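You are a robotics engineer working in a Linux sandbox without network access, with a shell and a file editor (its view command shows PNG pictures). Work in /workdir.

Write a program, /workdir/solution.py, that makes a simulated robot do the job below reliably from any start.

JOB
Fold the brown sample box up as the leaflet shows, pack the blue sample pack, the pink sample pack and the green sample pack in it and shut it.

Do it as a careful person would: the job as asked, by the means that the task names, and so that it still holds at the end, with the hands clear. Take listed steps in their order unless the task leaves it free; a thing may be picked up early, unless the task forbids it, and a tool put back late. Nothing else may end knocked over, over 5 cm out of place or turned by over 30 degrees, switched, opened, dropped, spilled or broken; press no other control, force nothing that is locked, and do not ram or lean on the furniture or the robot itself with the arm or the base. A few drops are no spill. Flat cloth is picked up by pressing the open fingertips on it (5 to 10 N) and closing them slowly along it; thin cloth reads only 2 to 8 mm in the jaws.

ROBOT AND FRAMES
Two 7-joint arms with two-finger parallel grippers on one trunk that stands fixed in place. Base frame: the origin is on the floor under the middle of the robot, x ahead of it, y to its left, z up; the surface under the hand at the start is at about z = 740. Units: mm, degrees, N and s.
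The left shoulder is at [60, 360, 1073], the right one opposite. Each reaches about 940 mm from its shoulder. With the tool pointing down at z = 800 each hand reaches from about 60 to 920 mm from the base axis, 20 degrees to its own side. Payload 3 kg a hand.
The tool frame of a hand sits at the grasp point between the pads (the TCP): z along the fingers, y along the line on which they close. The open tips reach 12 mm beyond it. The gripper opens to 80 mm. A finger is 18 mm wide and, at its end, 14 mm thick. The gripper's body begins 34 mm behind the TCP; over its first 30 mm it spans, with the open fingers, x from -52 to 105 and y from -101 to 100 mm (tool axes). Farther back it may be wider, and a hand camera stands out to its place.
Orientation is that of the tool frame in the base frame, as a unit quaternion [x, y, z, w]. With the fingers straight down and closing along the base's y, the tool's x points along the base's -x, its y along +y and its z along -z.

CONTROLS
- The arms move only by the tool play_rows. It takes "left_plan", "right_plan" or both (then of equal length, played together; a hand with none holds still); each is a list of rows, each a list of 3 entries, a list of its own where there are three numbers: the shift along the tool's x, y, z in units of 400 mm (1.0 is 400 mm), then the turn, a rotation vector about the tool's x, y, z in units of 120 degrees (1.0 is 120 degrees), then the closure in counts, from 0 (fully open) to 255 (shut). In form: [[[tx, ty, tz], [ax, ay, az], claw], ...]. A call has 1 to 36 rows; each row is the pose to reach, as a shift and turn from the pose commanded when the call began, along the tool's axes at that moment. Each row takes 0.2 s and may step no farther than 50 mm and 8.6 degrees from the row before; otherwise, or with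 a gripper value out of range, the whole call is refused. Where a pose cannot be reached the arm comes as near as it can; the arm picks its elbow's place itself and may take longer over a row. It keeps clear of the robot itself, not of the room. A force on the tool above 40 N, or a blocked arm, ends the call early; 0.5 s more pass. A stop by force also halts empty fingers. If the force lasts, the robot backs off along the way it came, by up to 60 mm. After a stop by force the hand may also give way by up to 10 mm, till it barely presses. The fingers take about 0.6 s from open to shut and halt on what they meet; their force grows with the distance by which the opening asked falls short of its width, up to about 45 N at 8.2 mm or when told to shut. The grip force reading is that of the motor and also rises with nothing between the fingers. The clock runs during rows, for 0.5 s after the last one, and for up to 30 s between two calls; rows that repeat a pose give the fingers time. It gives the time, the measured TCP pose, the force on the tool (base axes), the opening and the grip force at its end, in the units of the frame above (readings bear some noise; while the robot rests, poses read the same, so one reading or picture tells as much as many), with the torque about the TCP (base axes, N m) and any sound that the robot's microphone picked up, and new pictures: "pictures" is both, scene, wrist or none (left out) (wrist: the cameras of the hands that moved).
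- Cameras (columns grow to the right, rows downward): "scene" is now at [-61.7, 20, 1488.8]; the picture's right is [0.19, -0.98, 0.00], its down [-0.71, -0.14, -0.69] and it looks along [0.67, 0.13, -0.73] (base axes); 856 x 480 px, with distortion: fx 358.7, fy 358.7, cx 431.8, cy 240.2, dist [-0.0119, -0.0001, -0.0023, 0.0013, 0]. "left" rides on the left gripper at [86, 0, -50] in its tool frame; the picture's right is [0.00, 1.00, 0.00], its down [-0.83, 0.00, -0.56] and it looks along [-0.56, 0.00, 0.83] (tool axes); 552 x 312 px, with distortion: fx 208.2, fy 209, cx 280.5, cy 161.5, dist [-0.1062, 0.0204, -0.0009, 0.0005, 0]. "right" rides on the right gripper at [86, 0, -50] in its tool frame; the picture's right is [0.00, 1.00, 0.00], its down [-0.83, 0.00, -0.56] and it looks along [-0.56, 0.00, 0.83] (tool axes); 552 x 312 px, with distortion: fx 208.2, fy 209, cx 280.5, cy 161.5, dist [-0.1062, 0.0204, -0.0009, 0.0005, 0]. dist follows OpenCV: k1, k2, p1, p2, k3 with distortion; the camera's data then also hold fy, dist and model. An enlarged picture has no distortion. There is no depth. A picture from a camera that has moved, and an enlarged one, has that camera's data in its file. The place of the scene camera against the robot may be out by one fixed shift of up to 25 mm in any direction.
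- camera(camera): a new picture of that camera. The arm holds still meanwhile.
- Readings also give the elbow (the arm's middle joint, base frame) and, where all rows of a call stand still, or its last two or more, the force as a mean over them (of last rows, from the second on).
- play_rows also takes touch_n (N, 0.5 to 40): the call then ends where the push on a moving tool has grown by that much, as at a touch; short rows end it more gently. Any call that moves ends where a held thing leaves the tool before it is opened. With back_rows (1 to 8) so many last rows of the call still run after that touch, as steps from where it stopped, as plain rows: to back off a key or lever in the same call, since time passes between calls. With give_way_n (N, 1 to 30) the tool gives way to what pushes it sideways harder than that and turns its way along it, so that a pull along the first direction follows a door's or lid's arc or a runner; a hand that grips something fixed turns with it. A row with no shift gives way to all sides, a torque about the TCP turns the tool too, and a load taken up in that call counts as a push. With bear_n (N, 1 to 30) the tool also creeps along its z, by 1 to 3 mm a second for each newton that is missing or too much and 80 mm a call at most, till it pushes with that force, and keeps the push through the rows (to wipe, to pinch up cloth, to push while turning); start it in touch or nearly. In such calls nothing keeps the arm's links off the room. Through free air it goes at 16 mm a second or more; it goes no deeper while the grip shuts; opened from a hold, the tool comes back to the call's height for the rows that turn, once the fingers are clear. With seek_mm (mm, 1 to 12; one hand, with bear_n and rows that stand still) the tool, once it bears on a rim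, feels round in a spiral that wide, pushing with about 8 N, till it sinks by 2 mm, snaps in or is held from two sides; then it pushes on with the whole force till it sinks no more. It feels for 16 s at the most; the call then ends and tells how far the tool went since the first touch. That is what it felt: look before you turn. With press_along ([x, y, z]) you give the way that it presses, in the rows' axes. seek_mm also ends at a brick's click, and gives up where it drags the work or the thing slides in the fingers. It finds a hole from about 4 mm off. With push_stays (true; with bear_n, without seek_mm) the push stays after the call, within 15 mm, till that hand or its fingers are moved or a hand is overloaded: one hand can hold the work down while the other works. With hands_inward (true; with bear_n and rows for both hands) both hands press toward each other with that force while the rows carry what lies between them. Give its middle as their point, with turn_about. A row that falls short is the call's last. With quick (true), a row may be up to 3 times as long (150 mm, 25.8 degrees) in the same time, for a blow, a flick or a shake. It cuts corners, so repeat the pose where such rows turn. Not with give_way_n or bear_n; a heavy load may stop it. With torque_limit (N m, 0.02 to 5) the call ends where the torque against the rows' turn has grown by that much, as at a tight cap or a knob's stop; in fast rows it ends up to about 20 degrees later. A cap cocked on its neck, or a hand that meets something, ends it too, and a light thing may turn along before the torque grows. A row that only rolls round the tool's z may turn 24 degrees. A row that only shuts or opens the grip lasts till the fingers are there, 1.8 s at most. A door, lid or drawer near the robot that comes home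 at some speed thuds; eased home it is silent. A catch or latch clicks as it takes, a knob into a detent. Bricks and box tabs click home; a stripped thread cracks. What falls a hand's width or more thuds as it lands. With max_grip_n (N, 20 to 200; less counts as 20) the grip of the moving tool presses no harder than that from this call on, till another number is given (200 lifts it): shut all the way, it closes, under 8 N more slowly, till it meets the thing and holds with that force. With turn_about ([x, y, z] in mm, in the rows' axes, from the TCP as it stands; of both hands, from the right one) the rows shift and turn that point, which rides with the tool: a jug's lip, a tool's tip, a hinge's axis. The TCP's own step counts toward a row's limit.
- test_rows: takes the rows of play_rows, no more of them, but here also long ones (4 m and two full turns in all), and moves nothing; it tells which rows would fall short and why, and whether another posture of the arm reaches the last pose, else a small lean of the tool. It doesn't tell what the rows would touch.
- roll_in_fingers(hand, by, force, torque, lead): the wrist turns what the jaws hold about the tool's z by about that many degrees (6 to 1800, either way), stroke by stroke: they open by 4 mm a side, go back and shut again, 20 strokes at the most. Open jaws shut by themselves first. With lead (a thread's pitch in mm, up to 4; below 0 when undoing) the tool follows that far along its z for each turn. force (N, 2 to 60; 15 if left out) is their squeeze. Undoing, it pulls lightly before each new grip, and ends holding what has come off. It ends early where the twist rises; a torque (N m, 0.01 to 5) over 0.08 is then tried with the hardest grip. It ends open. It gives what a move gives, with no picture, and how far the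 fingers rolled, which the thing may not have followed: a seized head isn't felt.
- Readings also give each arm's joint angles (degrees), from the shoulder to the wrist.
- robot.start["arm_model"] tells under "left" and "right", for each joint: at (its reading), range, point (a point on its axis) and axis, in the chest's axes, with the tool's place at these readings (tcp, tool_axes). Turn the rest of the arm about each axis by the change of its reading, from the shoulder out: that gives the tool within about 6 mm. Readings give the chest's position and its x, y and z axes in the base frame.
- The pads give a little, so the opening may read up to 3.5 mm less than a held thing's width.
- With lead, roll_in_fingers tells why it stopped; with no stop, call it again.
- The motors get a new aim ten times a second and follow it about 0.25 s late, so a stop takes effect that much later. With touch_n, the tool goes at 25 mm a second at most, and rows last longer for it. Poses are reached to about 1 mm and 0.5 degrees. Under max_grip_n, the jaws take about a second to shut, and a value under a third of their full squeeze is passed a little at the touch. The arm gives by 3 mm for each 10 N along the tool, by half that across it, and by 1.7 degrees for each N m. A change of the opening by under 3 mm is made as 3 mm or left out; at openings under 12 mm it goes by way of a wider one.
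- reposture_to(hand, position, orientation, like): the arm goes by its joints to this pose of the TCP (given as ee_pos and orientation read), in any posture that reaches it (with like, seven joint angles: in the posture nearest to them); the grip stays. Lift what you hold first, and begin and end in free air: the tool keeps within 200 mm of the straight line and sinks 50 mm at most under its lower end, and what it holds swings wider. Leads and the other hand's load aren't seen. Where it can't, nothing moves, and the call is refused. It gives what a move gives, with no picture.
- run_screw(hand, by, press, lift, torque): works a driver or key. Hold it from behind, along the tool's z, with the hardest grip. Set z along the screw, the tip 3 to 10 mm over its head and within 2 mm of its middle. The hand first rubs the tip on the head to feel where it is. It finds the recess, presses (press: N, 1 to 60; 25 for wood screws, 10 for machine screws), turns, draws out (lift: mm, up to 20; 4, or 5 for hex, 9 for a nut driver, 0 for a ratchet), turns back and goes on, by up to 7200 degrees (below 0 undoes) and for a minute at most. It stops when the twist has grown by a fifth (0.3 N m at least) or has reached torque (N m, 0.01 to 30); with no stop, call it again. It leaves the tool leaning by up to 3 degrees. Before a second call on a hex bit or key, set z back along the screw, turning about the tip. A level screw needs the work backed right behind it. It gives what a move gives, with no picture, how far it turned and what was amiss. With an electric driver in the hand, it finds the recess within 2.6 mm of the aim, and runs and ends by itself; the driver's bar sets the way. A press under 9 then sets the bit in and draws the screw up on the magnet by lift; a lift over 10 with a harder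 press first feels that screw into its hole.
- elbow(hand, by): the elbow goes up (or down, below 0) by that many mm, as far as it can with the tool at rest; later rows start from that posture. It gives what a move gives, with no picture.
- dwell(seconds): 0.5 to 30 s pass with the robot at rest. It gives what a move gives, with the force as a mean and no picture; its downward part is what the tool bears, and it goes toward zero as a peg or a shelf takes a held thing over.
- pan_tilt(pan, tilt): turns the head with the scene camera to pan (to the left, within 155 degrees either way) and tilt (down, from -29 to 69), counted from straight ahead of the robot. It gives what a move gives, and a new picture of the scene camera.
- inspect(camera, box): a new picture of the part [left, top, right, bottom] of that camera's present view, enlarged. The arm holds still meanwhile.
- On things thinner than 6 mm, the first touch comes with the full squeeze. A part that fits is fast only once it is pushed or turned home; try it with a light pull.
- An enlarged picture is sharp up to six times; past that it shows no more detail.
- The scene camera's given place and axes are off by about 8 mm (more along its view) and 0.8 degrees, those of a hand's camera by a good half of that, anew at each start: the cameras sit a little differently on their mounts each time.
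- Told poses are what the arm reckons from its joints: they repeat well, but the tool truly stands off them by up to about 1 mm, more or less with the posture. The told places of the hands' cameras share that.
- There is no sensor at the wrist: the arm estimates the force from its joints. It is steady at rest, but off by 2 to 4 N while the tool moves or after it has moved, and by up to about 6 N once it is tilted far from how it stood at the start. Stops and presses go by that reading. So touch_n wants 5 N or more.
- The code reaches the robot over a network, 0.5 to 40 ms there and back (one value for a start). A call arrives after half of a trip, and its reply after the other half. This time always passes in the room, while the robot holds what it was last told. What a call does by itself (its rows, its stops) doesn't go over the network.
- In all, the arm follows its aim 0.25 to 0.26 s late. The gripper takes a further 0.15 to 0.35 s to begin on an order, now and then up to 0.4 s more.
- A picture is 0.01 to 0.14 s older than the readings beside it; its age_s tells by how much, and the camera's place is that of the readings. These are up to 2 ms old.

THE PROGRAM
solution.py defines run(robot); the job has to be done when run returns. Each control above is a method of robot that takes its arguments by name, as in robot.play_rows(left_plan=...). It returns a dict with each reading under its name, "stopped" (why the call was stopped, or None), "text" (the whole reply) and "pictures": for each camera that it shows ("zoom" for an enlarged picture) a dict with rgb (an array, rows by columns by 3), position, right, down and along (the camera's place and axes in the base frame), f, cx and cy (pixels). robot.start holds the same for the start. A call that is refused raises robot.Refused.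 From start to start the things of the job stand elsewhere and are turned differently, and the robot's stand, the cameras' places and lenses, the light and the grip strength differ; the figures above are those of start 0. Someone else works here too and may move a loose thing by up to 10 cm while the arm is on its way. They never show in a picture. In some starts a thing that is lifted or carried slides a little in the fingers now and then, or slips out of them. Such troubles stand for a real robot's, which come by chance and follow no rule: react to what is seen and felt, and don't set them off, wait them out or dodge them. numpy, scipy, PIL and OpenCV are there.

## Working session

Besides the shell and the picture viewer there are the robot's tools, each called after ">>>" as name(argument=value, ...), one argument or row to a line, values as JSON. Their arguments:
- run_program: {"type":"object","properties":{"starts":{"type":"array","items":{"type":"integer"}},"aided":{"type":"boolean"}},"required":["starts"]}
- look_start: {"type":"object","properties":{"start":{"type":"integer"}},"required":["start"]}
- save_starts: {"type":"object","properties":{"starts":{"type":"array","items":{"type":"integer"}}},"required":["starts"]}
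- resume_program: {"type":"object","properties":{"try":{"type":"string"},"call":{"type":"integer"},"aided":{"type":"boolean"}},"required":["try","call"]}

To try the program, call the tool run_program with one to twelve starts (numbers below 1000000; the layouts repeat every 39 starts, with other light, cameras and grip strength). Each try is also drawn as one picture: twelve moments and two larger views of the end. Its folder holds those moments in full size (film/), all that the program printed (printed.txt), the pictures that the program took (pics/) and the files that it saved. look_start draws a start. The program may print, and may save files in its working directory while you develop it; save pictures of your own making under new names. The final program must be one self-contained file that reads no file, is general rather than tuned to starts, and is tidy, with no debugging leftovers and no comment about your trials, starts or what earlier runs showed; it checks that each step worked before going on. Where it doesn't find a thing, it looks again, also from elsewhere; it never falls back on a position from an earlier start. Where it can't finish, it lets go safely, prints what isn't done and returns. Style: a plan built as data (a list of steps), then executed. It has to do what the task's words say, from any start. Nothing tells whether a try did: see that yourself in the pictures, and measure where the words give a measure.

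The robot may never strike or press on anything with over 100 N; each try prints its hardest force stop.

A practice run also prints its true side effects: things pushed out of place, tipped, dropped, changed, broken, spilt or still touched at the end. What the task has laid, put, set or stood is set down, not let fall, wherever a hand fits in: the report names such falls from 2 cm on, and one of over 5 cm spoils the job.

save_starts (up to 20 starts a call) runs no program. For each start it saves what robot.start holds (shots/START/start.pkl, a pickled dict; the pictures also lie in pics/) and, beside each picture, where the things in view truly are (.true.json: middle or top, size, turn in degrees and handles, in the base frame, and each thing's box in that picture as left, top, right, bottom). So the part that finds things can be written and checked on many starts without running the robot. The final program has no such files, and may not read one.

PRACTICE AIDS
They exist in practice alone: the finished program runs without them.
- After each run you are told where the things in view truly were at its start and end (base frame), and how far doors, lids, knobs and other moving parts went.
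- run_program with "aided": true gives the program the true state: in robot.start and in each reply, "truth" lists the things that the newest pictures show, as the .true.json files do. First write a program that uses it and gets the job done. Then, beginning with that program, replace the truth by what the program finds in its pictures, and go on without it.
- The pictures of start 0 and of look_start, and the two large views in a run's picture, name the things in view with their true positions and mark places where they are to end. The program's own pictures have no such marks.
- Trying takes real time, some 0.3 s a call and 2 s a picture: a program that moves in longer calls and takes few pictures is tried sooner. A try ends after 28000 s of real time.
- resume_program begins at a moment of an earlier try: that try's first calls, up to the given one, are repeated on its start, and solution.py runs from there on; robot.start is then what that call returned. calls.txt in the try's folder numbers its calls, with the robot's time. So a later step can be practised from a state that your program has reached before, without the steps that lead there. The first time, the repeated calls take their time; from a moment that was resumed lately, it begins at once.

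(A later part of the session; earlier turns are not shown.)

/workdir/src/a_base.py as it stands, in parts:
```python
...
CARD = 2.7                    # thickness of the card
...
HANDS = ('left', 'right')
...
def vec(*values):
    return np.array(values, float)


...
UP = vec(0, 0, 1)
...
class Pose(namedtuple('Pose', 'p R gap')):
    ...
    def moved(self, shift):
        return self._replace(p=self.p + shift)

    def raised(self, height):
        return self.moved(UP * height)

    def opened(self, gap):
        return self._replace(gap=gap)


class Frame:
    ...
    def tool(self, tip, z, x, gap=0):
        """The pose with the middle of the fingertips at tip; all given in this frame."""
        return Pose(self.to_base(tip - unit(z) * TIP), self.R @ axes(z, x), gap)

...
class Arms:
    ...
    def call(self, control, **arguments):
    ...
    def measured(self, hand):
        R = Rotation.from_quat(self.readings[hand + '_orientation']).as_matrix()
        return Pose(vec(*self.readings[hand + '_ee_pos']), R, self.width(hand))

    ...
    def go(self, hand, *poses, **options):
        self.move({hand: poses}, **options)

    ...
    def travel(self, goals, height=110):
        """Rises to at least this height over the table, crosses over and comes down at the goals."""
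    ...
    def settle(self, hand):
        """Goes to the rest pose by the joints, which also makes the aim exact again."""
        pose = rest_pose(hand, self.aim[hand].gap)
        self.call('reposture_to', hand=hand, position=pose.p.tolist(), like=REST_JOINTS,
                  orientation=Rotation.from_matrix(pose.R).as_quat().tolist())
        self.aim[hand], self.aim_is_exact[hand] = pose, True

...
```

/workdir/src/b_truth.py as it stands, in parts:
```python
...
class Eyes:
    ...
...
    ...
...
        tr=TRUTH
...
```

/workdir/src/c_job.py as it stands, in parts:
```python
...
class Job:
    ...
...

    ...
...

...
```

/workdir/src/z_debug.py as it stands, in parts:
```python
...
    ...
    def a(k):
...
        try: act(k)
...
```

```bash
 'right lid wing':'near wing','left lid wing':'far wing','lid flap':'flap'}
class Eyes:
    def __init__(s, arms):
        s.arms=arms; s.angles={}; s.packs={}; s.box=None
    def survey(s):
        s.arms.call('pan_tilt',pan=-4,tilt=48)
        r=s.arms.call('camera',camera='scene'); c=s.scene=r['pictures']['scene']; s.look()
        Y,X=np.meshgrid(np.arange(700,-900,-2.),np.arange(150,1000,2.))
        uv=project(c,np.stack([X,Y,X*0+740],-1)).astype('f4')
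        o=cv2.remap(c['rgb'].astype('f4'),uv[...,0],uv[...,1],cv2.INTER_LINEAR)+1
        g=np.log(cv2.GaussianBlur(o,(0,0),1.5))@vec(-.75,1,-.25)
        pr=np.percentile(g[:,(Y[0]>-600)&(Y[0]<250)],75,axis=1); i=np.argmax(pr[8:250]-pr[:242])+4; s.edge=X[i,0]+14
        pr=np.median(g[i+10:i+150],axis=0); j=np.argmax(pr[8:300]-pr[:292])+4; s.left=Y[0,j]
        for t in r['truth']:
            if t['name']=='brown sample box':
                p=project(c,t['centre'])
    def take(s):
        tr=TRUTH
        b=tr['brown sample box']; s.box=Frame(*b['centre'][:2],b['yaw'])
        for n,t in tr.items():
            if 'now' in t: n=n.replace('brown sample box ',''); s.angles[NAMES.get(n,n)]=t['now']
        for c in COLOURS:
            t=tr.get(c+' sample pack')
            if t: s.packs[c]=Frame(*t['centre'][:2],t['yaw']); s.packs[c].z=t['centre'][2]-TABLE
    def look(s):
        s.arms.call('camera',camera='scene'); s.take()
        u=project(s.scene,s.box.to_base((0,60,30))); w=125
        s.arms.call('inspect',camera='scene',box=[int(v) for v in (u[0]-w,u[1]-w*.56,u[0]+w,u[1]+w*.56)]); s.take()
    def box_in_place(s):
        b=s.box; s.look(); return b.near(s.box,4,2)
    def find_packs(s):
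        s.arms.call('camera',camera='scene'); s.take()
    def pack_below(s,hand,colour):
        s.arms.call('camera',camera=hand); s.arms.call('camera',camera='scene'); s.take(); return s.packs[colour]
    def pack_in_hand(s,hand,colour):
        return s.pack_below(hand,colour)

E
cat > src/c_job.py <<'E'
# ------------------------------------------------------------------------- poses at the box

def pressing(box, spot, camera, lean=(0, 0), angle=0, height=CARD):
    """Shut fingers standing on the card at spot, the hand leaning toward lean by angle."""
    c, s = heading(angle)
    R = axes(-UP * c - vec(*lean, 0) * s, vec(*camera, 0))
    corners = np.array([R @ vec(a * HALF_PAD, b * FINGER, TIP) for a in (-1, 1) for b in (-1, 1)])
    lowest = corners[corners[:, 2] < corners[:, 2].min() + 0.5].mean(0)
    return Pose(box.to_base(vec(*spot, height) - lowest), box.R @ R, 0)


def across(box, point, lean, gap, camera, x=0):
    """Jaws that close in the box's y-z plane, their tips round point (y, z), leaning to the lid's end."""
    c, s = heading(lean)
    return box.tool(vec(x, *point), vec(0, -s, -c), vec(camera, 0, 0), gap)


def poking(box, point, lean, camera, corner):
    """Shut fingers with one long edge of their tips (corner: 1 front, -1 back) at point (y, z)."""
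    c, s = heading(lean)
    front = vec(0, -c, s)
    return box.tool(vec(0, *point) - front * corner * HALF_PAD, vec(0, -s, -c), front * camera)


def on_lid(wall, lid, along, out=CARD / 2):
    """(y, z) on the lid's outer face, for these angles of the back wall and the lid."""
    return (vec(END_Y, CARD / 2) + WALL * heading(wall) + along * heading(wall + lid)
            + out * heading(wall + lid - 90))


def on_flap(lid, flap, along, out=CARD / 2):
    return on_lid(90, lid, LID, 0) + along * heading(90 + lid + flap) + out * heading(lid + flap)


def on_inner_wall(wall, roll, along):
    """(y, z) on the inner wall's outer face, its two upper creases being bent by roll each."""
    reach = (WALL * heading(wall) + WALL_TOP * heading(wall + roll) + along * heading(wall + 2 * roll)
             + CARD / 2 * heading(wall + 2 * roll - 90))
    return vec(-END_Y - reach[0], CARD / 2 + reach[1])


# A panel that lies flat and is swung up by the lifter, while the other hand holds the card at
# spot.  The lifter cants toward side so that one corner of its tips leads, and leans outward
# as the panel rises (lean: angles of the panel, leans at them).
Crease = namedtuple('Crease', 'lifter hinge outward length side cant bite lean spot')
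INWARD_LEAN, FAR_LEAN = ((40, 90), (0, 20)), ((70, 130), (0, 12))
CREASES = {
    'near side': Crease('left', (SIDE_X, -20), (1, 0), WALL, (0, -1), 12, 8, INWARD_LEAN, (-35, 20)),
    'far side': Crease('right', (-SIDE_X, 20), (-1, 0), WALL, (0, 1), 12, 8, FAR_LEAN, (35, -20)),
    'near wing': Crease('left', (WING_X, 188), (1, 0), WING, (0, -1), 12, 7, INWARD_LEAN, (-45, 265)),
    'far wing': Crease('right', (-WING_X, 250), (-1, 0), WING, (0, 1), 12, 7, FAR_LEAN, (35, 170)),
    'flap': Crease('right', (0, END_Y + WALL + LID), (0, 1), FLAP, (1, 0), 0, 7, ((40, 90), (0, 15)), (0, 170)),
    'front wall': Crease('left', (0, -END_Y), (0, -1), WALL + WALL_TOP + INNER_WALL, (1, 0), 12, 8,
                         INWARD_LEAN, (0, 35)),
}


class Swing:
    """Poses of a fingertip's corner in the plane in which a panel swings about its crease."""

    def __init__(self, box, crease):
        self.box, self.crease = box, crease
        self.hinge, self.out = vec(*crease.hinge, CARD / 2), vec(*crease.outward, 0)

    def at(self, point, lean=0):
        R = axes(-UP, self.out)
        side = np.sign(R[:, 1] @ vec(*self.crease.side, 0))
        R = turn(np.cross(UP, self.out), lean) @ R @ turn(UP, side * 20) @ turn((1, 0, 0), side * self.crease.cant)
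        corner = self.hinge + self.out * point[0] + UP * point[1]
        return Pose(self.box.to_base(corner - R @ vec(-HALF_PAD, side * FINGER, TIP)), self.box.R @ R, 0)

    def under(self, angle, short=0):
        """The point of the panel's outer face that lies short of its free edge by so much."""
        return (self.crease.length - short) * heading(angle) + CARD / 2 * heading(angle - 90)

    def pushing(self, angle, bite):
        lean, depth = np.interp(angle, *self.crease.lean), 13
        if angle > 90 - lean:
            return self.at(self.under(angle, depth) + bite * heading(angle + 90), lean)
        point = self.under(angle) - vec(bite, 0) - depth * heading(90 - lean)
        return self.at((point[0], max(point[1], 1.5)), lean)


def other(hand):
    return 'right' if hand == 'left' else 'left'


# ---------------------------------------------------------------------------------- the job

class Job:
    def __init__(self, robot):
        self.arms = Arms(robot)
        self.eyes = Eyes(self.arms)
        self.station = None       # where the box is worked on
        self.latched = False

    # ---- common moves

    def approach(self, goals, height=110):
        """Brings the hands to the box and makes sure that it still is where it was seen."""
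        self.arms.travel(goals, height)
        if not self.eyes.box_in_place():
            raise Trouble('the box has been moved')

    def hold_down(self, hand, pose, force):
        free = self.arms.force(hand)
        self.arms.go(hand, pose.raised(-force / 3), step=4)
        self.arms.bear(hand, force, free)

    # ---- making room

    def choose_station(self):
        """The near flaps lie either well on the table or well over its edge."""
        edge = self.eyes.edge
        x = edge + 180 if edge < 440 else np.clip(635, edge + 75, edge + 95)
        self.station = Frame(x, min(-40, self.eyes.left - 345), 180)

    def blank_route(self):
        """Places of the blank on its way; one that lies the wrong way round swings over the front edge."""
        box, route = self.eyes.box, []
        if abs(wrap(box.yaw - 180)) > 75:
            yaws = sweep(wrap(box.yaw, 360), 180, 60)
            route = [Frame(self.eyes.edge + 125, min(box.y, -200), yaw) for yaw in yaws]
        return route + [self.station]

    def work_zone(self):
        outline = [(s * x, y, 0) for s in (-1, 1) for x, y in ((140, -137), (90, -184), (140, 265), (80, 322))]
        stops = [self.eyes.box] + self.blank_route()
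        points = [a.toward(b, k).to_base(outline) for a, b in zip(stops, stops[1:]) for k in np.linspace(0, 1, 6)]
        points.append(self.station.to_base([(40, -205, 0), (-40, -205, 0), (155, -145, 0), (-155, -145, 0)]))
        return cv2.convexHull(np.concatenate(points)[:, :2].astype(np.float32))

    def packs_in_the_way(self):
        zone = self.work_zone()
        return [c for c, pack in self.eyes.packs.items() if clearance(footprint(pack), zone) < 8]

    def free_spot(self, colour):
        """The nearest place for this pack outside the work zone where all packs can still be gripped."""
        pack, zone, edge, left = self.eyes.packs[colour], self.work_zone(), self.eyes.edge, self.eyes.left
        others = [p for c, p in self.eyes.packs.items() if c != colour]
        best, lowest = None, np.inf
        for yaw in (0, 90):
            for x in np.arange(edge + 45, edge + 350, 15):
                for y in np.arange(self.station.y + 170, left - 40, 12):
                    spot = Frame(x, y, yaw)
                    cost = np.linalg.norm(spot.origin - pack.origin) + 80 * (yaw == 0)
                    if (cost < lowest and reach('left', spot) < 750 and clearance(footprint(spot), zone) > 14
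                            and all(room_to_grip(spot, p) > 6 and room_to_grip(p, spot) > 6 for p in others)):
                        best, lowest = spot, cost
        if best is None:
            raise Trouble(f'there is no free place for the {colour} pack')
        return best

    def clear_packs(self):
        for _ in COLOURS:
            in_the_way = self.packs_in_the_way()
            if in_the_way:
                colour = min(in_the_way, key=lambda c: reach('left', self.eyes.packs[c]))
                self.draw_into_reach(colour)
                spot = self.free_spot(colour)
                self.pick(colour)
                self.put(colour, spot, 0, PACK[2] + 8)
                self.arms.park()
                self.eyes.find_packs()

    def slide_blank(self):
        """Two spread fingertips press on the floor of the box and take it along."""
        def spread(place):
            return place.tool(vec(0, 0, CARD), -UP, camera, 80)

        arms, place = self.arms, self.eyes.box
        for k, goal in enumerate(self.blank_route()):
            if k == 0 or abs(yaw_and_tilt(spread(goal).R, 'right')[0] - 90) > 75:
                camera = place.toward(goal, 0.5).R.T @ vec(0, -1, 0)
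                arms.go('right', arms.aim['right'].raised(15 * (k > 0)))
                (arms.travel if k else self.approach)({'right': spread(place).raised(8)}, 25 if k else 110)
                self.hold_down('right', spread(place), 10)
                depth = (arms.aim['right'].p - spread(place).p)[2]
            arms.go('right', *[spread(place.toward(goal, s)).raised(depth) for s in np.linspace(0, 1, 9)[1:]], step=20)
            place = goal
        arms.go('right', arms.aim['right'].raised(25), step=8)

    def slide_tray(self, goal):
        """Draws the tray along by its front wall."""
        def pinch(place, gap):
            return across(place, (-EAR_Y, 28), 0, gap, -1)

        box = self.eyes.box
        self.approach({'left': pinch(box, 30).raised(40)})
        self.arms.go('left', pinch(box, 30), step=15)
        self.arms.grip('left', 0)
        self.arms.go('left', *[pinch(box.toward(goal, s), 0) for s in np.linspace(0, 1, 6)[1:]], step=15)
        self.arms.grip('left', 30)
        self.arms.go('left', pinch(goal, 30).raised(60))

    # ---- folding

    def raise_edge(self, swing, holder, hold, top):
        """Holds the card down, catches the panel's cut edge with a fingertip's corner and lifts it."""
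        arms, crease = self.arms, swing.crease
        lifter, start = crease.lifter, crease.length + 5
        self.approach({holder: hold.raised(6), lifter: swing.at((start, 4))})
        free = arms.force(holder)
        arms.move({holder: [hold.raised(-8)], lifter: [swing.at((start, -3))]}, step=4)
        arms.bear(holder, 24, free)
        # Where the finger has come to rest is the table top: it slides along just touching it.
        landed = arms.measured(lifter).p[2]
        swing.hinge[2] += landed - arms.aim[lifter].p[2] - 3 + CARD / 2
        low = -CARD / 2 - 0.7
        arms.go(lifter, *[swing.at((start - way, low)) for way in (0, 2, 4, 6)])
        low -= np.clip(arms.measured(lifter).p[2] - landed - 0.3, 0, 1.5)
        arms.go(lifter, swing.at((crease.length - crease.bite, low)), step=2)
        arms.go(lifter, *[swing.at(swing.under(a, crease.bite) + vec(0, low + CARD / 2 + min(a / 3, 2)))
                          for a in sweep(3, top, 3)])

    def crease(self, name, top, dwell=4):
        """Bends a panel over to the angle top, from where it springs back part of the way."""
        arms, box, crease, angle = self.arms, self.eyes.box, CREASES[name], self.eyes.angles[name]
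        lifter, holder, swing = crease.lifter, other(crease.lifter), Swing(box, crease)
        away = (0, -1) if holder == 'left' else (0, 1)
        hold = pressing(box, crease.spot, np.negative(crease.outward), away, 12)
        first = max(15, angle - 12)
        if angle < 18:
            self.raise_edge(swing, holder, hold, 60)
            height = swing.under(first)[1]
            arms.go(lifter, swing.at(swing.under(45) + vec(10, 4)), swing.at((crease.length + 8, height)),
                    swing.at((crease.length + 5, 1.5)), step=10)
        else:
            self.approach({holder: hold.raised(6), lifter: swing.pushing(first, -6)})
            self.hold_down(holder, hold, 22)
        arms.go(lifter, *[swing.pushing(a, np.interp(a, (60, 120), (6, 2))) for a in sweep(first, top, 5)])
        arms.wait(dwell)
        back = [swing.pushing(a, 0) for a in np.linspace(top, top * 0.5, 6)]
        arms.move({lifter: back + [back[-1].raised(50)], holder: [arms.aim[holder]] * 6 + [hold.raised(70)]})

    def fold_ears(self, end, enough):
        """Pinches each ear of the front (end -1) or back (1) and rolls it in about its crease."""
        def pinch(side, angle, gap, up=0):
            c, s = heading(self.eyes.angles[panel(side, 'side')] + 3)
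            wall, inward = vec(side * c, 0, s), vec(-side * s, 0, c)
            ear = vec(0, end, 0) * heading(angle)[0] + inward * heading(angle)[1]
            return box.tool(vec(side * SIDE_X, end * EAR_Y, CARD / 2) + wall * (26 + up) + ear * 30, -wall, ear, gap)

        arms, box, hand = self.arms, self.eyes.box, 'left' if end < 0 else 'right'
        hold = pressing(box, (0, 190 if end < 0 else -160), (0, -end))
        ears = {side: self.eyes.angles[panel(side, 'front ear' if end < 0 else 'back ear')] for side in (-1, 1)}
        for k, side in enumerate(side for side in ears if ears[side] < enough):
            start = ears[side]
            if k == 0:
                self.approach({other(hand): hold.raised(6), hand: pinch(side, start, 30, 35)})
                self.hold_down(other(hand), hold, 20)
                arms.go(hand, pinch(side, start, 30), step=15)
            else:
                arms.travel({hand: pinch(side, start, 30)}, 90)
            arms.grip(hand, 0)
            arms.go(hand, *[pinch(side, a, 0) for a in sweep(start, 150, 7.9)[1:]])
            arms.wait(4)
            arms.go(hand, *[pinch(side, a, 0) for a in sweep(150, 90, 7.9)[1:]])
            arms.go(hand, *[pinch(side, 90, 20)] * 3, pinch(side, 90, 20, 50))
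        arms.go(other(hand), hold.raised(70))

    def press_back_ears(self, enough):
        """Pushes the back ears further in, so that they stay clear of the back wall."""
        def push(side, angle, off=0):
            c, s = heading(angle)
            point = (vec(side * SIDE_X, EAR_Y) + 40 * vec(-side * s, c) + (CARD / 2 + off) * vec(side * c, s)
                     + vec(-side * FINGER, HALF_PAD))
            return box.tool(vec(*point, 25), -UP, vec(0, 1, 0))

        arms, box = self.arms, self.eyes.box
        hold = pressing(box, (0, -55), (0, -1), (0, -1), 10)
        ears = {side: self.eyes.angles[panel(side, 'back ear')] for side in (-1, 1)}
        for k, side in enumerate(side for side in ears if ears[side] < enough):
            start = push(side, ears[side], 10)
            if k == 0:
                self.approach({'left': hold.raised(6), 'right': start.raised(35)})
                self.hold_down('left', hold, 20)
            arms.travel({'right': start}, 80)
            arms.go('right', *[push(side, a) for a in sweep(ears[side], 163, 5)])
            arms.go('right', *[push(side, a) for a in sweep(160, 70, 10)])
        arms.move({'left': [hold.raised(80)], 'right': [arms.aim['right'].raised(60)]})

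    def lift_front_wall(self):
        arms, box = self.arms, self.eyes.box
        swing, hold = Swing(box, CREASES['front wall']), pressing(box, CREASES['front wall'].spot, (-1, 0))
        self.raise_edge(swing, 'right', hold, 66)
        arms.go('left', arms.aim['left'].moved(box.R @ vec(0, -75, 5)), step=15)
        arms.go('right', hold.raised(80))

    def roll_front_wall(self):
        """One finger raises the front wall and rolls the inner wall over; the palm seats its tabs."""
        def jaws(point, lean, at, gap=35):
            """at: how far point lies from the middle of the jaws toward the finger that leads."""
            return across(box, point - at * heading(lean), -lean, gap, 1, x=-45)

        def side_grip(gap, down=0):
            c, s = heading(86)
            wall = vec(c, 0, s)
            return box.tool(vec(SIDE_X, 50, CARD / 2) + wall * (24 - down),
                            -wall * heading(15)[0] - vec(0, heading(15)[1], 0), vec(0, 1, 0), gap)

        arms, box = self.arms, self.eyes.box
        outside, inside, trailing = FINGER + 17.5, 17.5, -17.5
        start = min(self.eyes.angles['front wall'], 60)
        first = jaws(on_inner_wall(start, 0, INNER_WALL) + vec(-14, -12), 0, outside)
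        self.approach({'right': side_grip(30).raised(40), 'left': first.raised(50)}, 150)
        arms.move({'right': [side_grip(30)], 'left': [first]}, step=15)
        arms.grip('right', 0)
        arms.go('right', side_grip(0, 3))
        path = [jaws(on_inner_wall(a, 0, INNER_WALL) - vec(0, 12), 0, outside) for a in sweep(start, 60, 10)]
        path += [jaws(on_inner_wall(wall, roll, 37), lean, outside) for wall, roll, lean in (
            (68, 3, 5), (78, 5, 10), (91, 7, 20), (92, 12, 20), (92, 17, 20), (92, 22, 20), (92, 27, 20), (92, 33, 20))]
        path += [jaws(on_inner_wall(91, roll, 25), 20, inside) for roll in (38, 43, 47)]
        path += [jaws(vec(-83.5, z), lean, trailing) for z, lean in ((34, 16), (30, 11), (25, 5), (20, 0))]
        arms.go('left', *path, step=8)
        arms.go('left', *[jaws(vec(-83.5, 17), 0, -11, 22)] * 3, step=4)
        arms.go('left', *[jaws(vec(-77.5, 15), 0, 0, 13)] * 4, step=4)
        arms.grip('right', 30)
        arms.go('right', arms.aim['right'].moved(box.R @ vec(0, 40, 70)))
        clicks, free = arms.clicks, arms.force('left')
        arms.go('left', jaws(vec(-77.8, 0), 0, 0, 13), step=3)
        arms.bear('left', 26, free)
        self.latched = arms.clicks >= clicks + 2
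        arms.go('left', jaws(vec(-77.8, 3), 0, 0, 13), step=3)
        arms.grip('left', 40)
        arms.go('left', jaws(vec(-77.8, 70), 0, 0, 40), step=15)

    def seat_front_wall(self):
        arms, box = self.arms, self.eyes.box
        top = across(box, (-EAR_Y, WALL + CARD), 0, 0, 1, x=-10)
        self.approach({'left': top.raised(10)})
        self.hold_down('left', top, 27)
        arms.go('left', top.raised(25), step=5)

    def raise_back_wall(self):
        """The tray is tipped a little, so that a finger gets under the lid and swings it up."""
        def pinch(tip, gap, up=0):
            point = vec(-END_Y, 0) + 3.4 * heading(tip) + (28 + up) * heading(tip + 90)
            return across(box, point, -tip, gap, -1)

        def push(angle):
            return poking(box, on_lid(angle, 0, 135), 40, 1, 1)

        arms, box = self.arms, self.eyes.box
        self.approach({'left': pinch(0, 30).raised(40), 'right': poking(box, (335, 16), 40, 1, 1)})
        arms.go('left', pinch(0, 30), step=15)
        arms.grip('left', 0)
        arms.go('left', pinch(10, 0, 1))
        arms.go('right', poking(box, (262, 16), 40, 1, 1), step=10)
        arms.go('left', pinch(0, 0))
        arms.go('right', *[push(a) for a in sweep(8, 95, 6.5)], step=20)
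        arms.wait(3)
        arms.go('right', *[push(a) for a in sweep(90, 30, 12)], poking(box, (350, 110), 40, 1, 1), step=30)
        arms.grip('left', 30)
        arms.go('left', pinch(0, 30, 60))

    # ---- packing

    def draw_into_reach(self, colour):
        """A pack too far away for an upright hand is pulled nearer by a leaning fingertip."""
        arms, pack = self.arms, self.eyes.packs[colour]
        if reach('left', pack) < 775:
            return
        way = unit(SHOULDER['left'] - pack.origin[:2])
        touch = pressing(Frame(pack.x, pack.y, 0), (0, 0), -way, way, 35, PACK[2])
        arms.travel({'left': touch.raised(15)})
        if not arms.feel('left', touch.raised(-4), 5):
            raise Trouble(f'the {colour} pack is not where it was seen')
        arms.go('left', arms.aim['left'].moved(vec(*way, 0) * (reach('left', pack) - 745)), step=12)
        arms.go('left', arms.aim['left'].raised(30), step=10)
        arms.park()
        self.eyes.find_packs()

    def pick(self, colour):
        arms, pack = self.arms, self.eyes.packs[colour]
        self.draw_into_reach(colour)
        for k in range(4):
            arms.travel({'left': grasp(pack, 60).raised(70)}, 110 if k == 0 else 60)
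            last, pack = pack, self.eyes.pack_below('left', colour)
            if np.linalg.norm(pack.origin - last.origin) < 15:
                break
        room = min(room_to_grip(pack, p) for c, p in self.eyes.packs.items() if c != colour)
        pose = grasp(pack, np.clip(56 + 2 * (room - 3), 46, 62)).raised(pack.z - PACK[2] / 2)
        arms.go('left', pose.raised(50), pose.raised(18), step=20)
        if arms.feel('left', pose, 8):
            raise Trouble(f'the fingers met something beside the {colour} pack')
        arms.grip('left', 0, max_grip_n=25)
        self.check_grip(colour)

    def check_grip(self, colour):
        if abs(self.arms.width('left') - PACK[1]) > 6:
            raise Trouble(f'the {colour} pack is not in the fingers')

    def put(self, colour, place, floor, over):
        """Carries the held pack at the height over and sets it down on the height floor."""
        arms, pose = self.arms, grasp(place, 0).raised(floor)
        arms.travel({'left': pose.raised(over - floor)}, over + GRIP_HEIGHT + TIP)
        self.check_grip(colour)
        held = self.eyes.pack_in_hand('left', colour)
        along = pose.R[:, 0] * (pose.R[:, 0] @ (held.origin - arms.measured('left').p))
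        pose = pose.moved(-along)
        arms.go('left', pose.raised(over - floor))
        arms.feel('left', pose.raised(-2), 7)
        height = (arms.measured('left').p - pose.p)[2]
        if height > 14:
            arms.go('left', pose.raised(over - floor), step=15)
            raise Trouble(f'the {colour} pack met something on its way down')
        arms.grip('left', PACK[1] + 6, max_grip_n=200)
        arms.go('left', arms.aim['left'].raised(25), step=8)
        arms.go('left', arms.aim['left'].raised(45))

    def pack(self, colour, x):
        self.pick(colour)
        box = self.eyes.box
        self.put(colour, Frame(*box.to_base((x, 4, 0))[:2], box.yaw + 90), CARD, WALL + 14)

    def push_packs_over(self):
        """Slides the first two packs toward the far side, which leaves room for the third."""
        def finger(x):
            return box.tool(vec(x + FINGER, y, 9), -UP, vec(0, -1, 0))

        box = self.eyes.box
        x, y, _ = box.to_local(self.eyes.packs['pink'].origin)
        self.approach({'left': finger(x + PACK[1] / 2 + 7).raised(55)})
        if self.arms.feel('left', finger(x + PACK[1] / 2 + 7), 8):
            raise Trouble('the fingers met something beside the pink pack')
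        self.arms.go('left', finger(4), step=6)
        self.arms.go('left', finger(9), finger(9).raised(70), step=20)

    # ---- shutting

    def shut_lid(self):
        """The right hand swings the lid over while the left one guides the flap in."""
        def push(wall, lid, lean, along):
            return poking(box, on_lid(wall, lid, along), lean, -1, 1 if wall + lid < 180 - lean else -1)

        def straddle(lid, gap=60):
            """One finger behind the back wall, the other one on the lid."""
            behind = vec(END_Y + 1, 39)
            offset, along = on_lid(90, lid, 0) - behind, heading(90 + lid)
            reach_on = -offset @ along + np.sqrt((offset @ along) ** 2 - offset @ offset + gap ** 2)
            chord = offset + reach_on * along
            return across(box, behind + chord / 2, np.degrees(np.arctan2(chord[1], -chord[0])), gap, -1)

        def guide(lid, flap, out=CARD / 2):
            return poking(box, on_flap(lid, flap, 23, out), -20, 1, -1)

        arms, box, wall = self.arms, self.eyes.box, self.eyes.angles['back wall']
        hold = poking(box, (-83, 51), -40, 1, -0.6)
        self.approach({'left': hold.raised(8), 'right': push(wall - 18, 0, 40, 135)}, 220)
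        self.hold_down('left', hold.raised(1), 10)
        arms.go('right', *[push(a, 0, 40, 130) for a in sweep(wall - 8, 90, 10)],
                *[push(90, lid, 45, along) for lid, along in ((10, 120), (20, 110), (30, 100), (45, 85))], step=25)
        arms.go('right', across(box, on_lid(90, 45, 75), 45, 0, -1))
        arms.go('right', *[across(box, on_lid(90, 48, along), 42, 60, -1) for along in (70, 60, 50, 40, 30, 22)],
                straddle(50), step=10)
        arms.go('left', hold.raised(10), poking(box, (-130, 75), -40, 1, -1), poking(box, (-130, 190), -20, 1, -1))
        arms.go('left', guide(50, 55, 20), guide(50, 62), step=20)
        course = ((55, 75), (62, 88), (68, 99), (74, 100), (79, 99))
        arms.move({'left': [guide(*c) for c in course], 'right': [straddle(c[0]) for c in course]}, step=6)
        arms.go('left', poking(box, (-120, 90), -20, 1, -1))
        arms.go('right', *[straddle(lid) for lid in (85, 90, 95, 99)], step=4)
        arms.park('left')
        off = straddle(92)
        arms.go('right', off.moved(-off.R[:, 2] * 8), off.moved(-off.R[:, 2] * 80), step=8)

    # ---- checks

    def folded(self, least, *names):
        return all(self.eyes.angles[name] >= least for name in names)

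    def in_box(self, colour):
        x, y, _ = self.eyes.box.to_local(self.eyes.packs[colour].origin)
        return abs(x) < 66 and abs(y - 3) < 22 and self.eyes.packs[colour].z < 18


GRIP_HEIGHT = 6.5    # of the fingertips over the underside of a gripped pack


def panel(side, name):
    return ('near ' if side > 0 else 'far ') + name


def reach(hand, place):
    return np.linalg.norm(place.origin[:2] - SHOULDER[hand])


def footprint(pack, length=PACK[0], width=PACK[1]):
    """Points round a rectangle that lies on the pack's middle."""
    ring = [(a * length / 2, b * width / 2, 0) for a in np.linspace(-1, 1, 7) for b in (-1, 0, 1) if 1 in (abs(a), abs(b))]
    return pack.to_base(ring)[:, :2]


def clearance(points, polygon):
    return -max(cv2.pointPolygonTest(polygon, (float(x), float(y)), True) for x, y in points)


def room_to_grip(pack, neighbour):
    """The least distance between the neighbour and the pack or the jaws, open to 56 mm, round it."""
    taken = np.concatenate([footprint(pack), footprint(pack, 2 * HALF_PAD, 56 + 2 * FINGER)])
    return clearance(taken, cv2.convexHull(footprint(neighbour).astype(np.float32)))


def grasp(pack, gap):
    camera = 1 if wrap(pack.yaw - 80, 360) ** 2 < 90 ** 2 else -1
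    return pack.tool(vec(0, 0, GRIP_HEIGHT), -UP, vec(camera, 0, 0), gap)


# --------------------------------------------------------------------------------- the plan

# A step is done when its check holds; act(attempt) is tried until then, at most tries times.
Step = namedtuple('Step', 'what act check tries', defaults=[3])


def make_plan(job):
    eyes = job.eyes

    def crease(name, top, least, more=8, dwell=4):
        return Step(f'fold the {name} up', lambda k: job.crease(name, min(top + more * k * (eyes.angles[name] > 40), 172), dwell),
                    partial(job.folded, least, name), 4)

    def pack(colour, x):
        return Step(f'pack the {colour} pack', lambda k: job.pack(colour, x), partial(job.in_box, colour), 5)

    def safe_place():
        return Frame(max(job.station.x, eyes.edge + 115), job.station.y, 180)

    return [
        Step('clear the packs off the work place', lambda k: job.clear_packs(), lambda: not job.packs_in_the_way(), 4),
        Step('lay the blank square before the robot', lambda k: job.slide_blank(), lambda: eyes.box.near(job.station, 10, 2.5)),
        crease('near side', 142, 72),
        crease('far side', 142, 72),
        Step('fold the front ears in', lambda k: job.fold_ears(-1, 68), partial(job.folded, 68, 'near front ear', 'far front ear')),
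        Step('fold the back ears in', lambda k: job.fold_ears(1, 60), partial(job.folded, 60, 'near back ear', 'far back ear')),
        Step('lift the front wall', lambda k: job.lift_front_wall(), partial(job.folded, 15, 'front wall'), 4),
        Step('roll the inner wall over', lambda k: job.roll_front_wall(), partial(job.folded, 80, 'front wall')),
        Step('click the tabs in', lambda k: job.seat_front_wall(), lambda: job.arms.clicks >= 2, 2),
        Step('press the back ears in', lambda k: job.press_back_ears(88), partial(job.folded, 88, 'near back ear', 'far back ear')),
        crease('near wing', 160, 86, 6),
        crease('far wing', 156, 86, 6),
        crease('flap', 102, 45, 6, 0.5),
        Step('set the tray well on the table', lambda k: job.slide_tray(safe_place()), lambda: eyes.box.near(safe_place(), 15, 4)),
        Step('raise the back wall', lambda k: job.raise_back_wall(), partial(job.folded, 25, 'back wall')),
        pack('blue', -36),
        pack('pink', 26),
        Step('make room for the green pack', lambda k: job.push_packs_over(),
             lambda: eyes.box.to_local(eyes.packs['pink'].origin)[0] < -11),
        pack('green', 40),
        Step('shut the lid', lambda k: job.shut_lid(), lambda: job.folded(82, 'back wall', 'lid')),
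    ]


def carry_out(job, step):
    for attempt in range(step.tries):
        if step.check():
            return True
        try:
            step.act(attempt)
            job.arms.park()
        except Trouble as trouble:
            print(f'{step.what}: {trouble}')
            job.arms.let_go()
        job.eyes.look()
    return step.check()


def run(robot):
    job = Job(robot)
    plan = make_plan(job)
    try:
        for hand in HANDS:
            job.arms.settle(hand)
        job.eyes.survey()
        job.choose_station()
        while plan and carry_out(job, plan[0]):
            plan.pop(0)
    except Trouble as trouble:
        print(trouble)
    if plan:
        print('Not done:', '; '.join(step.what for step in plan))


E
cat > src/z_debug.py <<'E'
# ======== debug overlay
import pickle as _pk, os as _os, traceback as _tb
np.set_printoptions(precision=1,suppress=True,linewidth=200)
TRUTH={}; _LOG=open('log.txt','w'); _PICS=[]; _J=[None]
def log(*a): print(*a,file=_LOG,flush=True)
_NAMES={'right side':'near side','left side':'far side','right front ear':'near front ear','left front ear':'far front ear','right back ear':'near back ear','left back ear':'far back ear',
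 'right lid wing':'near wing','left lid wing':'far wing','lid flap':'flap'}
_ORD=['near side','far side','near front ear','far front ear','near back ear','far back ear','front wall','wall top','inner wall','near wing','far wing','flap','back wall','lid']
_ab=lambda n:''.join(w[0] for w in n.split()).upper()
def _tang():
    o={}
    for n,t in TRUTH.items():
        if 'now' in t: n=n.replace('brown sample box ',''); o[_NAMES.get(n,n)]=t['now']
    return o
def _state():
    b=TRUTH.get('brown sample box'); a=_tang()
    if not b: return ''
    return f"box({b['centre'][0]:.0f},{b['centre'][1]:.0f},{b['yaw']%360:.0f}"+(f",t{b['tilt']}" if b.get('tilt') else '')+") "+' '.join(f"{_ab(n)}{a[n]:.0f}" for n in _ORD if abs(a.get(n,0))>2)
def _packs():
    b=TRUTH.get('brown sample box'); o=''
    if not b: return ''
    B=Frame(*b['centre'][:2],b['yaw'])
    for c in COLOURS:
        t=TRUTH.get(c+' sample pack')
        if t: p=B.to_local(t['centre']); o+=f" {c[0]}({p[0]:.0f},{p[1]:.0f},{p[2]:.0f},{wrap(t['yaw']-B.yaw,180):.0f}"+(f",t{t['tilt']}" if t.get('tilt') else '')+")"
    return o
_call=Arms.call; _N=[0]
def _dcall(s,control,**kw):
    _N[0]+=1
    if not TRUTH:
        for t in s.robot.start.get('truth') or []: TRUTH[t['name']]=t
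    r=_call(s,control,**kw)
    for t in r.get('truth') or []: TRUTH[t['name']]=dict(t,n=_N[0])
    if r.get('pictures') and SAVE:
        _pk.dump(dict(control=control,kw={k:v for k,v in kw.items() if 'plan' not in k},pictures={k:{a:(cv2.imencode('.png',b)[1] if a=='rgb' else b) for a,b in c.items()} for k,c in r['pictures'].items()},truth=dict(TRUTH),n=_N[0],step=_STEP[0],aim={h:tuple(s.aim[h]) for h in HANDS},read={k:v for k,v in s.readings.items() if k.startswith(('left_','right_'))}),open(f'p{_N[0]:04d}.pkl','wb'))
    ex=[l[:200] for l in r['text'].split('\n') if any(w in l for w in('heard','leant','out of reach'))]
    if r['stopped'] and 'as much as' not in r['stopped']: ex.append(r['stopped'][:120])
    if ex: log('   !',_N[0],*ex)
    if VERBOSE and any(v in _STEP[0] for v in VERBOSE) and control=='play_rows':
        B=_J[0].eyes.box; f=lambda v:'['+' '.join(f'{x:.1f}' for x in v)+']'
        log('     ',_N[0],*[f"{h[0].upper()}{f(B.to_local(s.measured(h).p))} f{f(B.R.T@s.force(h))} w{s.width(h):.0f}" for h in HANDS if h+'_plan' in kw],_state() if r.get('truth') else '')
    return r
Arms.call=_dcall; _STEP=['start']
_carry=carry_out
def carry_out(job,step):
    _J[0]=job; _STEP[0]=step.what
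    if FROM[0] and FROM[0] not in step.what: return True
    FROM[0]=None
    if UNTIL and UNTIL in step.what: return False
    act=step.act
    def a(k):
        log(f"{_N[0]} t{job.arms.readings['clock']:.0f} {step.what}"+(f' #{k+1}' if k else ''),('<- '+_state()+(_packs() if 'pack' in step.what else '')) if k else '')
        try: act(k)
        except Trouble as e: log('   TROUBLE',str(e)[:200]); raise
    ok=_carry(job,step._replace(act=a))
    log('   ','ok' if ok else 'FAILED',_state(),_packs() if any(w in step.what for w in('pack','lid')) else '',_cmp(job))
    return ok
def _cmp(job): return ''
_cs=Job.choose_station
def _dcs(s):
    _cs(s); log(f'edge {s.eyes.edge:.0f} left {s.eyes.left:.0f} station {s.station.x:.0f} {s.station.y:.0f}',_state(),_packs())
Job.choose_station=_dcs
_run=run
def run(robot):
    try: _run(robot)
    except Exception: log(_tb.format_exc()); raise
    log('end',_N[0])
E
cat > mk <<'E'
#!/bin/bash
# usage: ./mk eyesfile 'python settings'
cd /workdir; cat src/a_base.py src/$1.py src/c_job.py src/z_debug.py > solution.py
echo "SAVE=True; VERBOSE=(); FROM=[None]; UNTIL=None" >> solution.py; echo "$2" >> solution.py; python3 -m py_compile solution.py
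E
cat > L <<'E'
#!/bin/bash
for d in $(ls -d /workdir/runs/* | tail -${1:-1}); do echo "== $d"; cut -c1-${2:-220} $d/log.txt; done
E
./mk b_truth "VERBOSE=('pack','inner wall','lift the front')"; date
```

```text
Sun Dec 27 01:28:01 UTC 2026
```

>>> run_program(
  starts=[30],
  aided=true,
)

```text
start 30: the program ran to its end; ended at 48 s after 36 calls; force stops 0; side effects: none; picture: runs/053_start30/film.png
truly, at the start (base frame, mm): brown sample box middle [572.0, -144.0, 741.0], turned 167.0 degrees; blue sample pack middle [436.0, 266.0, 749.0], turned 95.0 degrees; brown sample box inside top [572.0, -146.0, 743.0], turned 167.0 degrees; pink sample pack middle [534.0, 167.0, 749.0], turned -6.0 degrees; green sample pack middle [673.0, 184.0, 749.0], turned -93.0 degrees; brown sample box right side middle [459.0, -119.0, 741.0], turned to 0.0 degrees (shut 90.0, open 0.0); brown sample box back wall middle [549.0, -248.0, 741.0], turned to -0.0 degrees (shut 90.0, open 0.0); brown sample box right back ear middle [436.0, -221.0, 741.0], turned to 0.0 degrees (shut 90.0, open 0.0); brown sample box front wall middle [596.0, -41.0, 741.0], turned to -0.0 degrees (shut 90.0, open 0.0); brown sample box right front ear middle [483.0, -14.0, 741.0], turned to -0.0 degrees (shut 90.0, open 0.0); brown sample box left side middle [685.0, -170.0, 741.0], turned to 0.0 degrees (shut 90.0, open 0.0); brown sample box wall top middle [602.0, -15.0, 741.0], turned to -0.0 degrees (shut 90.0, open 0.0); brown sample box left back ear middle [662.0, -273.0, 741.0], turned to 0.0 degrees (shut 90.0, open 0.0); brown sample box lid middle [527.0, -346.0, 741.0], turned to 0.0 degrees (shut 90.0, open 0.0); brown sample box right lid wing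 middle [423.0, -325.0, 741.0], turned to 0.0 degrees (shut 90.0, open 0.0); brown sample box inner wall middle [608.0, 12.0, 741.0], turned to 0.0 degrees (shut 90.0, open 0.0)
truly, at the end (base frame, mm): brown sample box middle [524.0, -166.0, 741.0], turned 176.0 degrees; blue sample pack middle [436.0, 266.0, 749.0], turned 95.0 degrees; brown sample box inside top [524.0, -168.0, 743.0], turned 176.0 degrees; pink sample pack middle [534.0, 167.0, 749.0], turned -6.0 degrees; green sample pack middle [673.0, 184.0, 749.0], turned -93.0 degrees; brown sample box lid flap middle [501.0, -468.0, 741.0], turned to 0.0 degrees (shut 90.0, open 0.0); brown sample box lid middle [509.0, -372.0, 742.0], turned to -0.0 degrees (shut 90.0, open 0.0); brown sample box right lid wing middle [403.0, -367.0, 742.0], turned to 0.0 degrees (shut 90.0, open 0.0); brown sample box left lid wing middle [614.0, -383.0, 742.0], turned to 0.0 degrees (shut 90.0, open 0.0); brown sample box back wall middle [516.0, -272.0, 741.0], turned to 0.0 degrees (shut 90.0, open 0.0); brown sample box right back ear middle [401.0, -263.0, 742.0], turned to 0.2 degrees (shut 90.0, open 0.0); brown sample box left back ear middle [632.0, -280.0, 742.0], turned to 0.1 degrees (shut 90.0, open 0.0); brown sample box right side middle [409.0, -158.0, 742.0], turned to 0.1 degrees (shut 90.0, open 0.0); brown sample box left side middle [640.0, -175.0, 742.0], turned to 0.1 degrees (shut 90.0, open 0.0)
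truly, parts that move: brown sample box right side turns from 90 (shut) to 0 (open) degrees: 0 at the start, 0 to 0.1 on the way, 0.1 at the end; brown sample box back wall turns from 90 (shut) to 0 (open) degrees: -0 at the start, -0 to 0.1 on the way, 0 at the end; brown sample box right back ear turns from 90 (shut) to 0 (open) degrees: 0 at the start, 0 to 0.2 on the way, 0.2 at the end; brown sample box front wall turns from 90 (shut) to 0 (open) degrees: -0 at the start, -0 to -0 on the way, 0 at the end; brown sample box right front ear turns from 90 (shut) to 0 (open) degrees: -0 at the start, -0 to -0 on the way, 0 at the end; brown sample box left side turns from 90 (shut) to 0 (open) degrees: 0 at the start, 0 to 0.1 on the way, 0.1 at the end; brown sample box wall top turns from 90 (shut) to 0 (open) degrees: -0 at the start, -0 to -0 on the way, 0 at the end; brown sample box left back ear turns from 90 (shut) to 0 (open) degrees: 0 at the start, 0 to 0.1 on the way, 0.1 at the end
Not done: lay the blank square before the robot; fold the near side up; fold the far side up; fold the front ears in; fold the back ears in; lift the front wall; roll the inner wall over; click the tabs in; press the back ears in; fold the near wing up; fold the far wing up; fold the flap up; set the tray well on the table; raise the back wall; pack the blue pack; pack the pink pack; make room for the green pack; pack the green pack; shut the lid
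```

```bash
cd /workdir; ./L
```

```text
== /workdir/runs/053_start30
edge 340 left 178 station 520 -167 box(572,-144,167)   b(225,-369,9,-72) p(107,-294,9,7) g(-25,-342,9,-80)
    ok box(572,-144,167)   b(225,-369,9,-72) p(107,-294,9,7) g(-25,-342,9,-80) 
6 t10 lay the blank square before the robot 
16 t22 lay the blank square before the robot #2 <- box(543,-159,172) 
26 t35 lay the blank square before the robot #3 <- box(529,-165,174) 
    FAILED box(524,-166,176)   
end 36
```

```bash
cd /workdir; python3 - <<'E'
import re
s=open('src/b_truth.py').read()
s=s.replace("pr=np.median(g[i+10:i+150],axis=0)","pr=np.median(g[i+10:i+200],axis=0); pr=np.minimum(pr,np.median(pr[250:600][pr[250:600]>np.percentile(pr[250:600],60)]))")
s=s.replace("j=np.argmax(pr[8:300]-pr[:292])+4","j=np.argmax(pr>(np.median(pr[:40])+pr.max())/2)")
open('src/b_truth.py','w').write(s)
open('dev/t1.py','w').write('''
def run(robot):
    job=Job(robot); _J[0]=job; a=job.arms; _STEP[0]='x'
    for h in HANDS: a.settle(h)
    job.eyes.survey(); job.choose_station()
    for F,gap,step in ((4,80,10),(10,80,10),(20,80,10),(10,0,10),(10,80,3)):
        b=job.eyes.box; log('test',F,gap,step)
        sp=lambda p:p.tool(vec(0,0,CARD),-UP,vec(0,1,0),gap)
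        a.travel({'right':sp(b).raised(8)},30); job.hold_down('right',sp(b),F)
        d=1 if b.y<-130 else -1
        for k in range(2): a.go('right',a.aim['right'].moved(vec(0,20*d,0)),step=step)
        a.go('right',a.aim['right'].raised(25)); a.call('camera',camera='scene'); job.eyes.take(); log(_state())
''')
E
./mk b_truth "VERBOSE=('x',); SAVE=False
$(cat dev/t1.py)"
```

```text
(no output)
```

>>> run_program(
  starts=[30],
  aided=true,
)

```text
start 30: the program crashed; ended at 16 s after 9 calls; force stops 1, the hardest at 40 N; side effects: sample box is still touched; picture: runs/054_start30/film.png
truly, at the start (base frame, mm): brown sample box middle [572.0, -144.0, 741.0], turned 167.0 degrees; blue sample pack middle [436.0, 266.0, 749.0], turned 95.0 degrees; brown sample box inside top [572.0, -146.0, 743.0], turned 167.0 degrees; pink sample pack middle [534.0, 167.0, 749.0], turned -6.0 degrees; green sample pack middle [673.0, 184.0, 749.0], turned -93.0 degrees; brown sample box right side middle [459.0, -119.0, 741.0], turned to 0.0 degrees (shut 90.0, open 0.0); brown sample box back wall middle [549.0, -248.0, 741.0], turned to -0.0 degrees (shut 90.0, open 0.0); brown sample box right back ear middle [436.0, -221.0, 741.0], turned to 0.0 degrees (shut 90.0, open 0.0); brown sample box front wall middle [596.0, -41.0, 741.0], turned to -0.0 degrees (shut 90.0, open 0.0); brown sample box right front ear middle [483.0, -14.0, 741.0], turned to -0.0 degrees (shut 90.0, open 0.0); brown sample box left side middle [685.0, -170.0, 741.0], turned to 0.0 degrees (shut 90.0, open 0.0); brown sample box wall top middle [602.0, -15.0, 741.0], turned to -0.0 degrees (shut 90.0, open 0.0); brown sample box left back ear middle [662.0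, -273.0, 741.0], turned to 0.0 degrees (shut 90.0, open 0.0); brown sample box lid middle [527.0, -346.0, 741.0], turned to 0.0 degrees (shut 90.0, open 0.0); brown sample box right lid wing middle [423.0, -325.0, 741.0], turned to 0.0 degrees (shut 90.0, open 0.0); brown sample box inner wall middle [608.0, 12.0, 741.0], turned to 0.0 degrees (shut 90.0, open 0.0)
truly, at the end (base frame, mm): brown sample box middle [573.0, -140.0, 741.0], turned 167.0 degrees; blue sample pack middle [436.0, 266.0, 749.0], turned 95.0 degrees; brown sample box inside top [573.0, -142.0, 743.0], turned 167.0 degrees; pink sample pack middle [534.0, 167.0, 749.0], turned -6.0 degrees; green sample pack middle [673.0, 184.0, 749.0], turned -93.0 degrees; brown sample box front wall middle [596.0, -37.0, 742.0], turned to 0.0 degrees (shut 90.0, open 0.0); brown sample box back wall middle [549.0, -243.0, 741.0], turned to 0.0 degrees (shut 90.0, open 0.0); brown sample box right side middle [460.0, -115.0, 742.0], turned to 0.1 degrees (shut 90.0, open 0.0); brown sample box left side middle [686.0, -166.0, 742.0], turned to 0.1 degrees (shut 90.0, open 0.0); brown sample box wall top middle [602.0, -10.0, 742.0], turned to -0.0 degrees (shut 90.0, open 0.0); brown sample box right front ear middle [484.0, -10.0, 742.0], turned to 0.0 degrees (shut 90.0, open 0.0); brown sample box inner wall middle [608.0, 16.0, 742.0], turned to -0.0 degrees (shut 90.0, open 0.0); brown sample box left front ear middle [709.0, -61.0, 742.0], turned to 0.0 degrees (shut 90.0, open 0.0); brown sample box right back ear middle [437.0, -217.0, 742.0], turned to 0.1 degrees (shut 90.0, open 0.0); brown sample box left back ear middle [662.0, -268.0, 742.0], turned to 0.1 degrees (shut 90.0, open 0.0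); brown sample box lid middle [527.0, -341.0, 741.0], turned to -0.0 degrees (shut 90.0, open 0.0)
truly, parts that move: brown sample box right side turns from 90 (shut) to 0 (open) degrees: 0 at the start, 0 to 0.1 on the way, 0.1 at the end; brown sample box back wall turns from 90 (shut) to 0 (open) degrees: -0 at the start, -0 to -0 on the way, 0 at the end; brown sample box right back ear turns from 90 (shut) to 0 (open) degrees: 0 at the start, 0 to 0.1 on the way, 0.1 at the end; brown sample box front wall turns from 90 (shut) to 0 (open) degrees: -0 at the start, -0 to -0 on the way, 0 at the end; brown sample box right front ear turns from 90 (shut) to 0 (open) degrees: -0 at the start, -0 to -0 on the way, 0 at the end; brown sample box left side turns from 90 (shut) to 0 (open) degrees: 0 at the start, 0 to 0.1 on the way, 0.1 at the end; brown sample box wall top turns from 90 (shut) to 0 (open) degrees: -0 at the start, -0 to -0 on the way, -0 at the end; brown sample box left back ear turns from 90 (shut) to 0 (open) degrees: 0 at the start, 0 to 0.1 on the way, 0.1 at the end
Traceback (most recent call last):
  File "solution.py", line 987, in run
    for k in range(2): a.go('right',a.aim['right'].moved(vec(0,20*d,0)),step=step)
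                       ~~~~^^^^^^^^^^^^^^^^^^^^^^^^^^^^^^^^^^^^^^^^^^^^^^^^^^^^^^^
  File "solution.py", line 203, in go
    self.move({hand: poses}, **options)
    ~~~~~~~~~^^^^^^^^^^^^^^^^^^^^^^^^^^
  File "solution.py", line 199, in move
    raise Trouble(why)
<run_path>.Trouble: stopped in row 2 (right hand): the force on the tool passed its limit at 40 N (the readings are from after the stop); the commanded pose is now the measured one
```

```bash
cd /workdir; ./L
```

```text
== /workdir/runs/054_start30
edge 340 left 452 station 520 -40 box(572,-144,167)   b(225,-369,9,-72) p(107,-294,9,7) g(-25,-342,9,-80)
test 4 80 10
      7 R[0.0 -0.5 21.9] f[-0.6 0.6 0.3] w80 box(572,-144,167) 
      8 R[-0.3 -0.2 15.3] f[0.9 1.2 4.9] w80 box(572,-144,167) 
   ! 9 stopped in row 2 (right hand): the force on the tool passed its limit at 40 N (the readings are from after the stop); th
      9 R[1.1 -10.5 15.6] f[0.2 0.6 -0.5] w80 box(573,-140,167) 
```

```bash
cd /workdir; cat > dev/t1.py <<'E'
def run(robot):
    job=Job(robot); _J[0]=job; a=job.arms; _STEP[0]='x'
    for h in HANDS: a.settle(h)
    job.eyes.survey(); job.choose_station()
    for F,gap,step,d,bear in ((6,80,3,(0,1),1),(6,80,3,(0,-1),1),(6,80,3,(-1,0),1),(6,80,3,(1,0),1),(6,0,3,(0,1),1),(3,80,3,(0,-1),1),(6,80,1.5,(0,1),0)):
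      try:
        b=job.eyes.box; log('test',F,gap,step,d,bear)
        sp=lambda p:p.tool(vec(0,0,CARD),-UP,vec(0,1,0),gap)
        a.travel({'right':sp(b).raised(8)},30); job.hold_down('right',sp(b),F)
        for k in range(3): a.go('right',a.aim['right'].moved(vec(*d,0)*15),step=step,**(dict(bear_n=F) if bear else {}))
      except Trouble as e: pass
      a.aim['right']=a.measured('right').opened(gap)
      a.go('right',sp(b)._replace(p=a.aim['right'].p).raised(25)); a.call('camera',camera='scene'); job.eyes.take(); log(_state())
E
./mk b_truth "VERBOSE=('x',); SAVE=False
$(cat dev/t1.py)"
```

```text
(no output)
```

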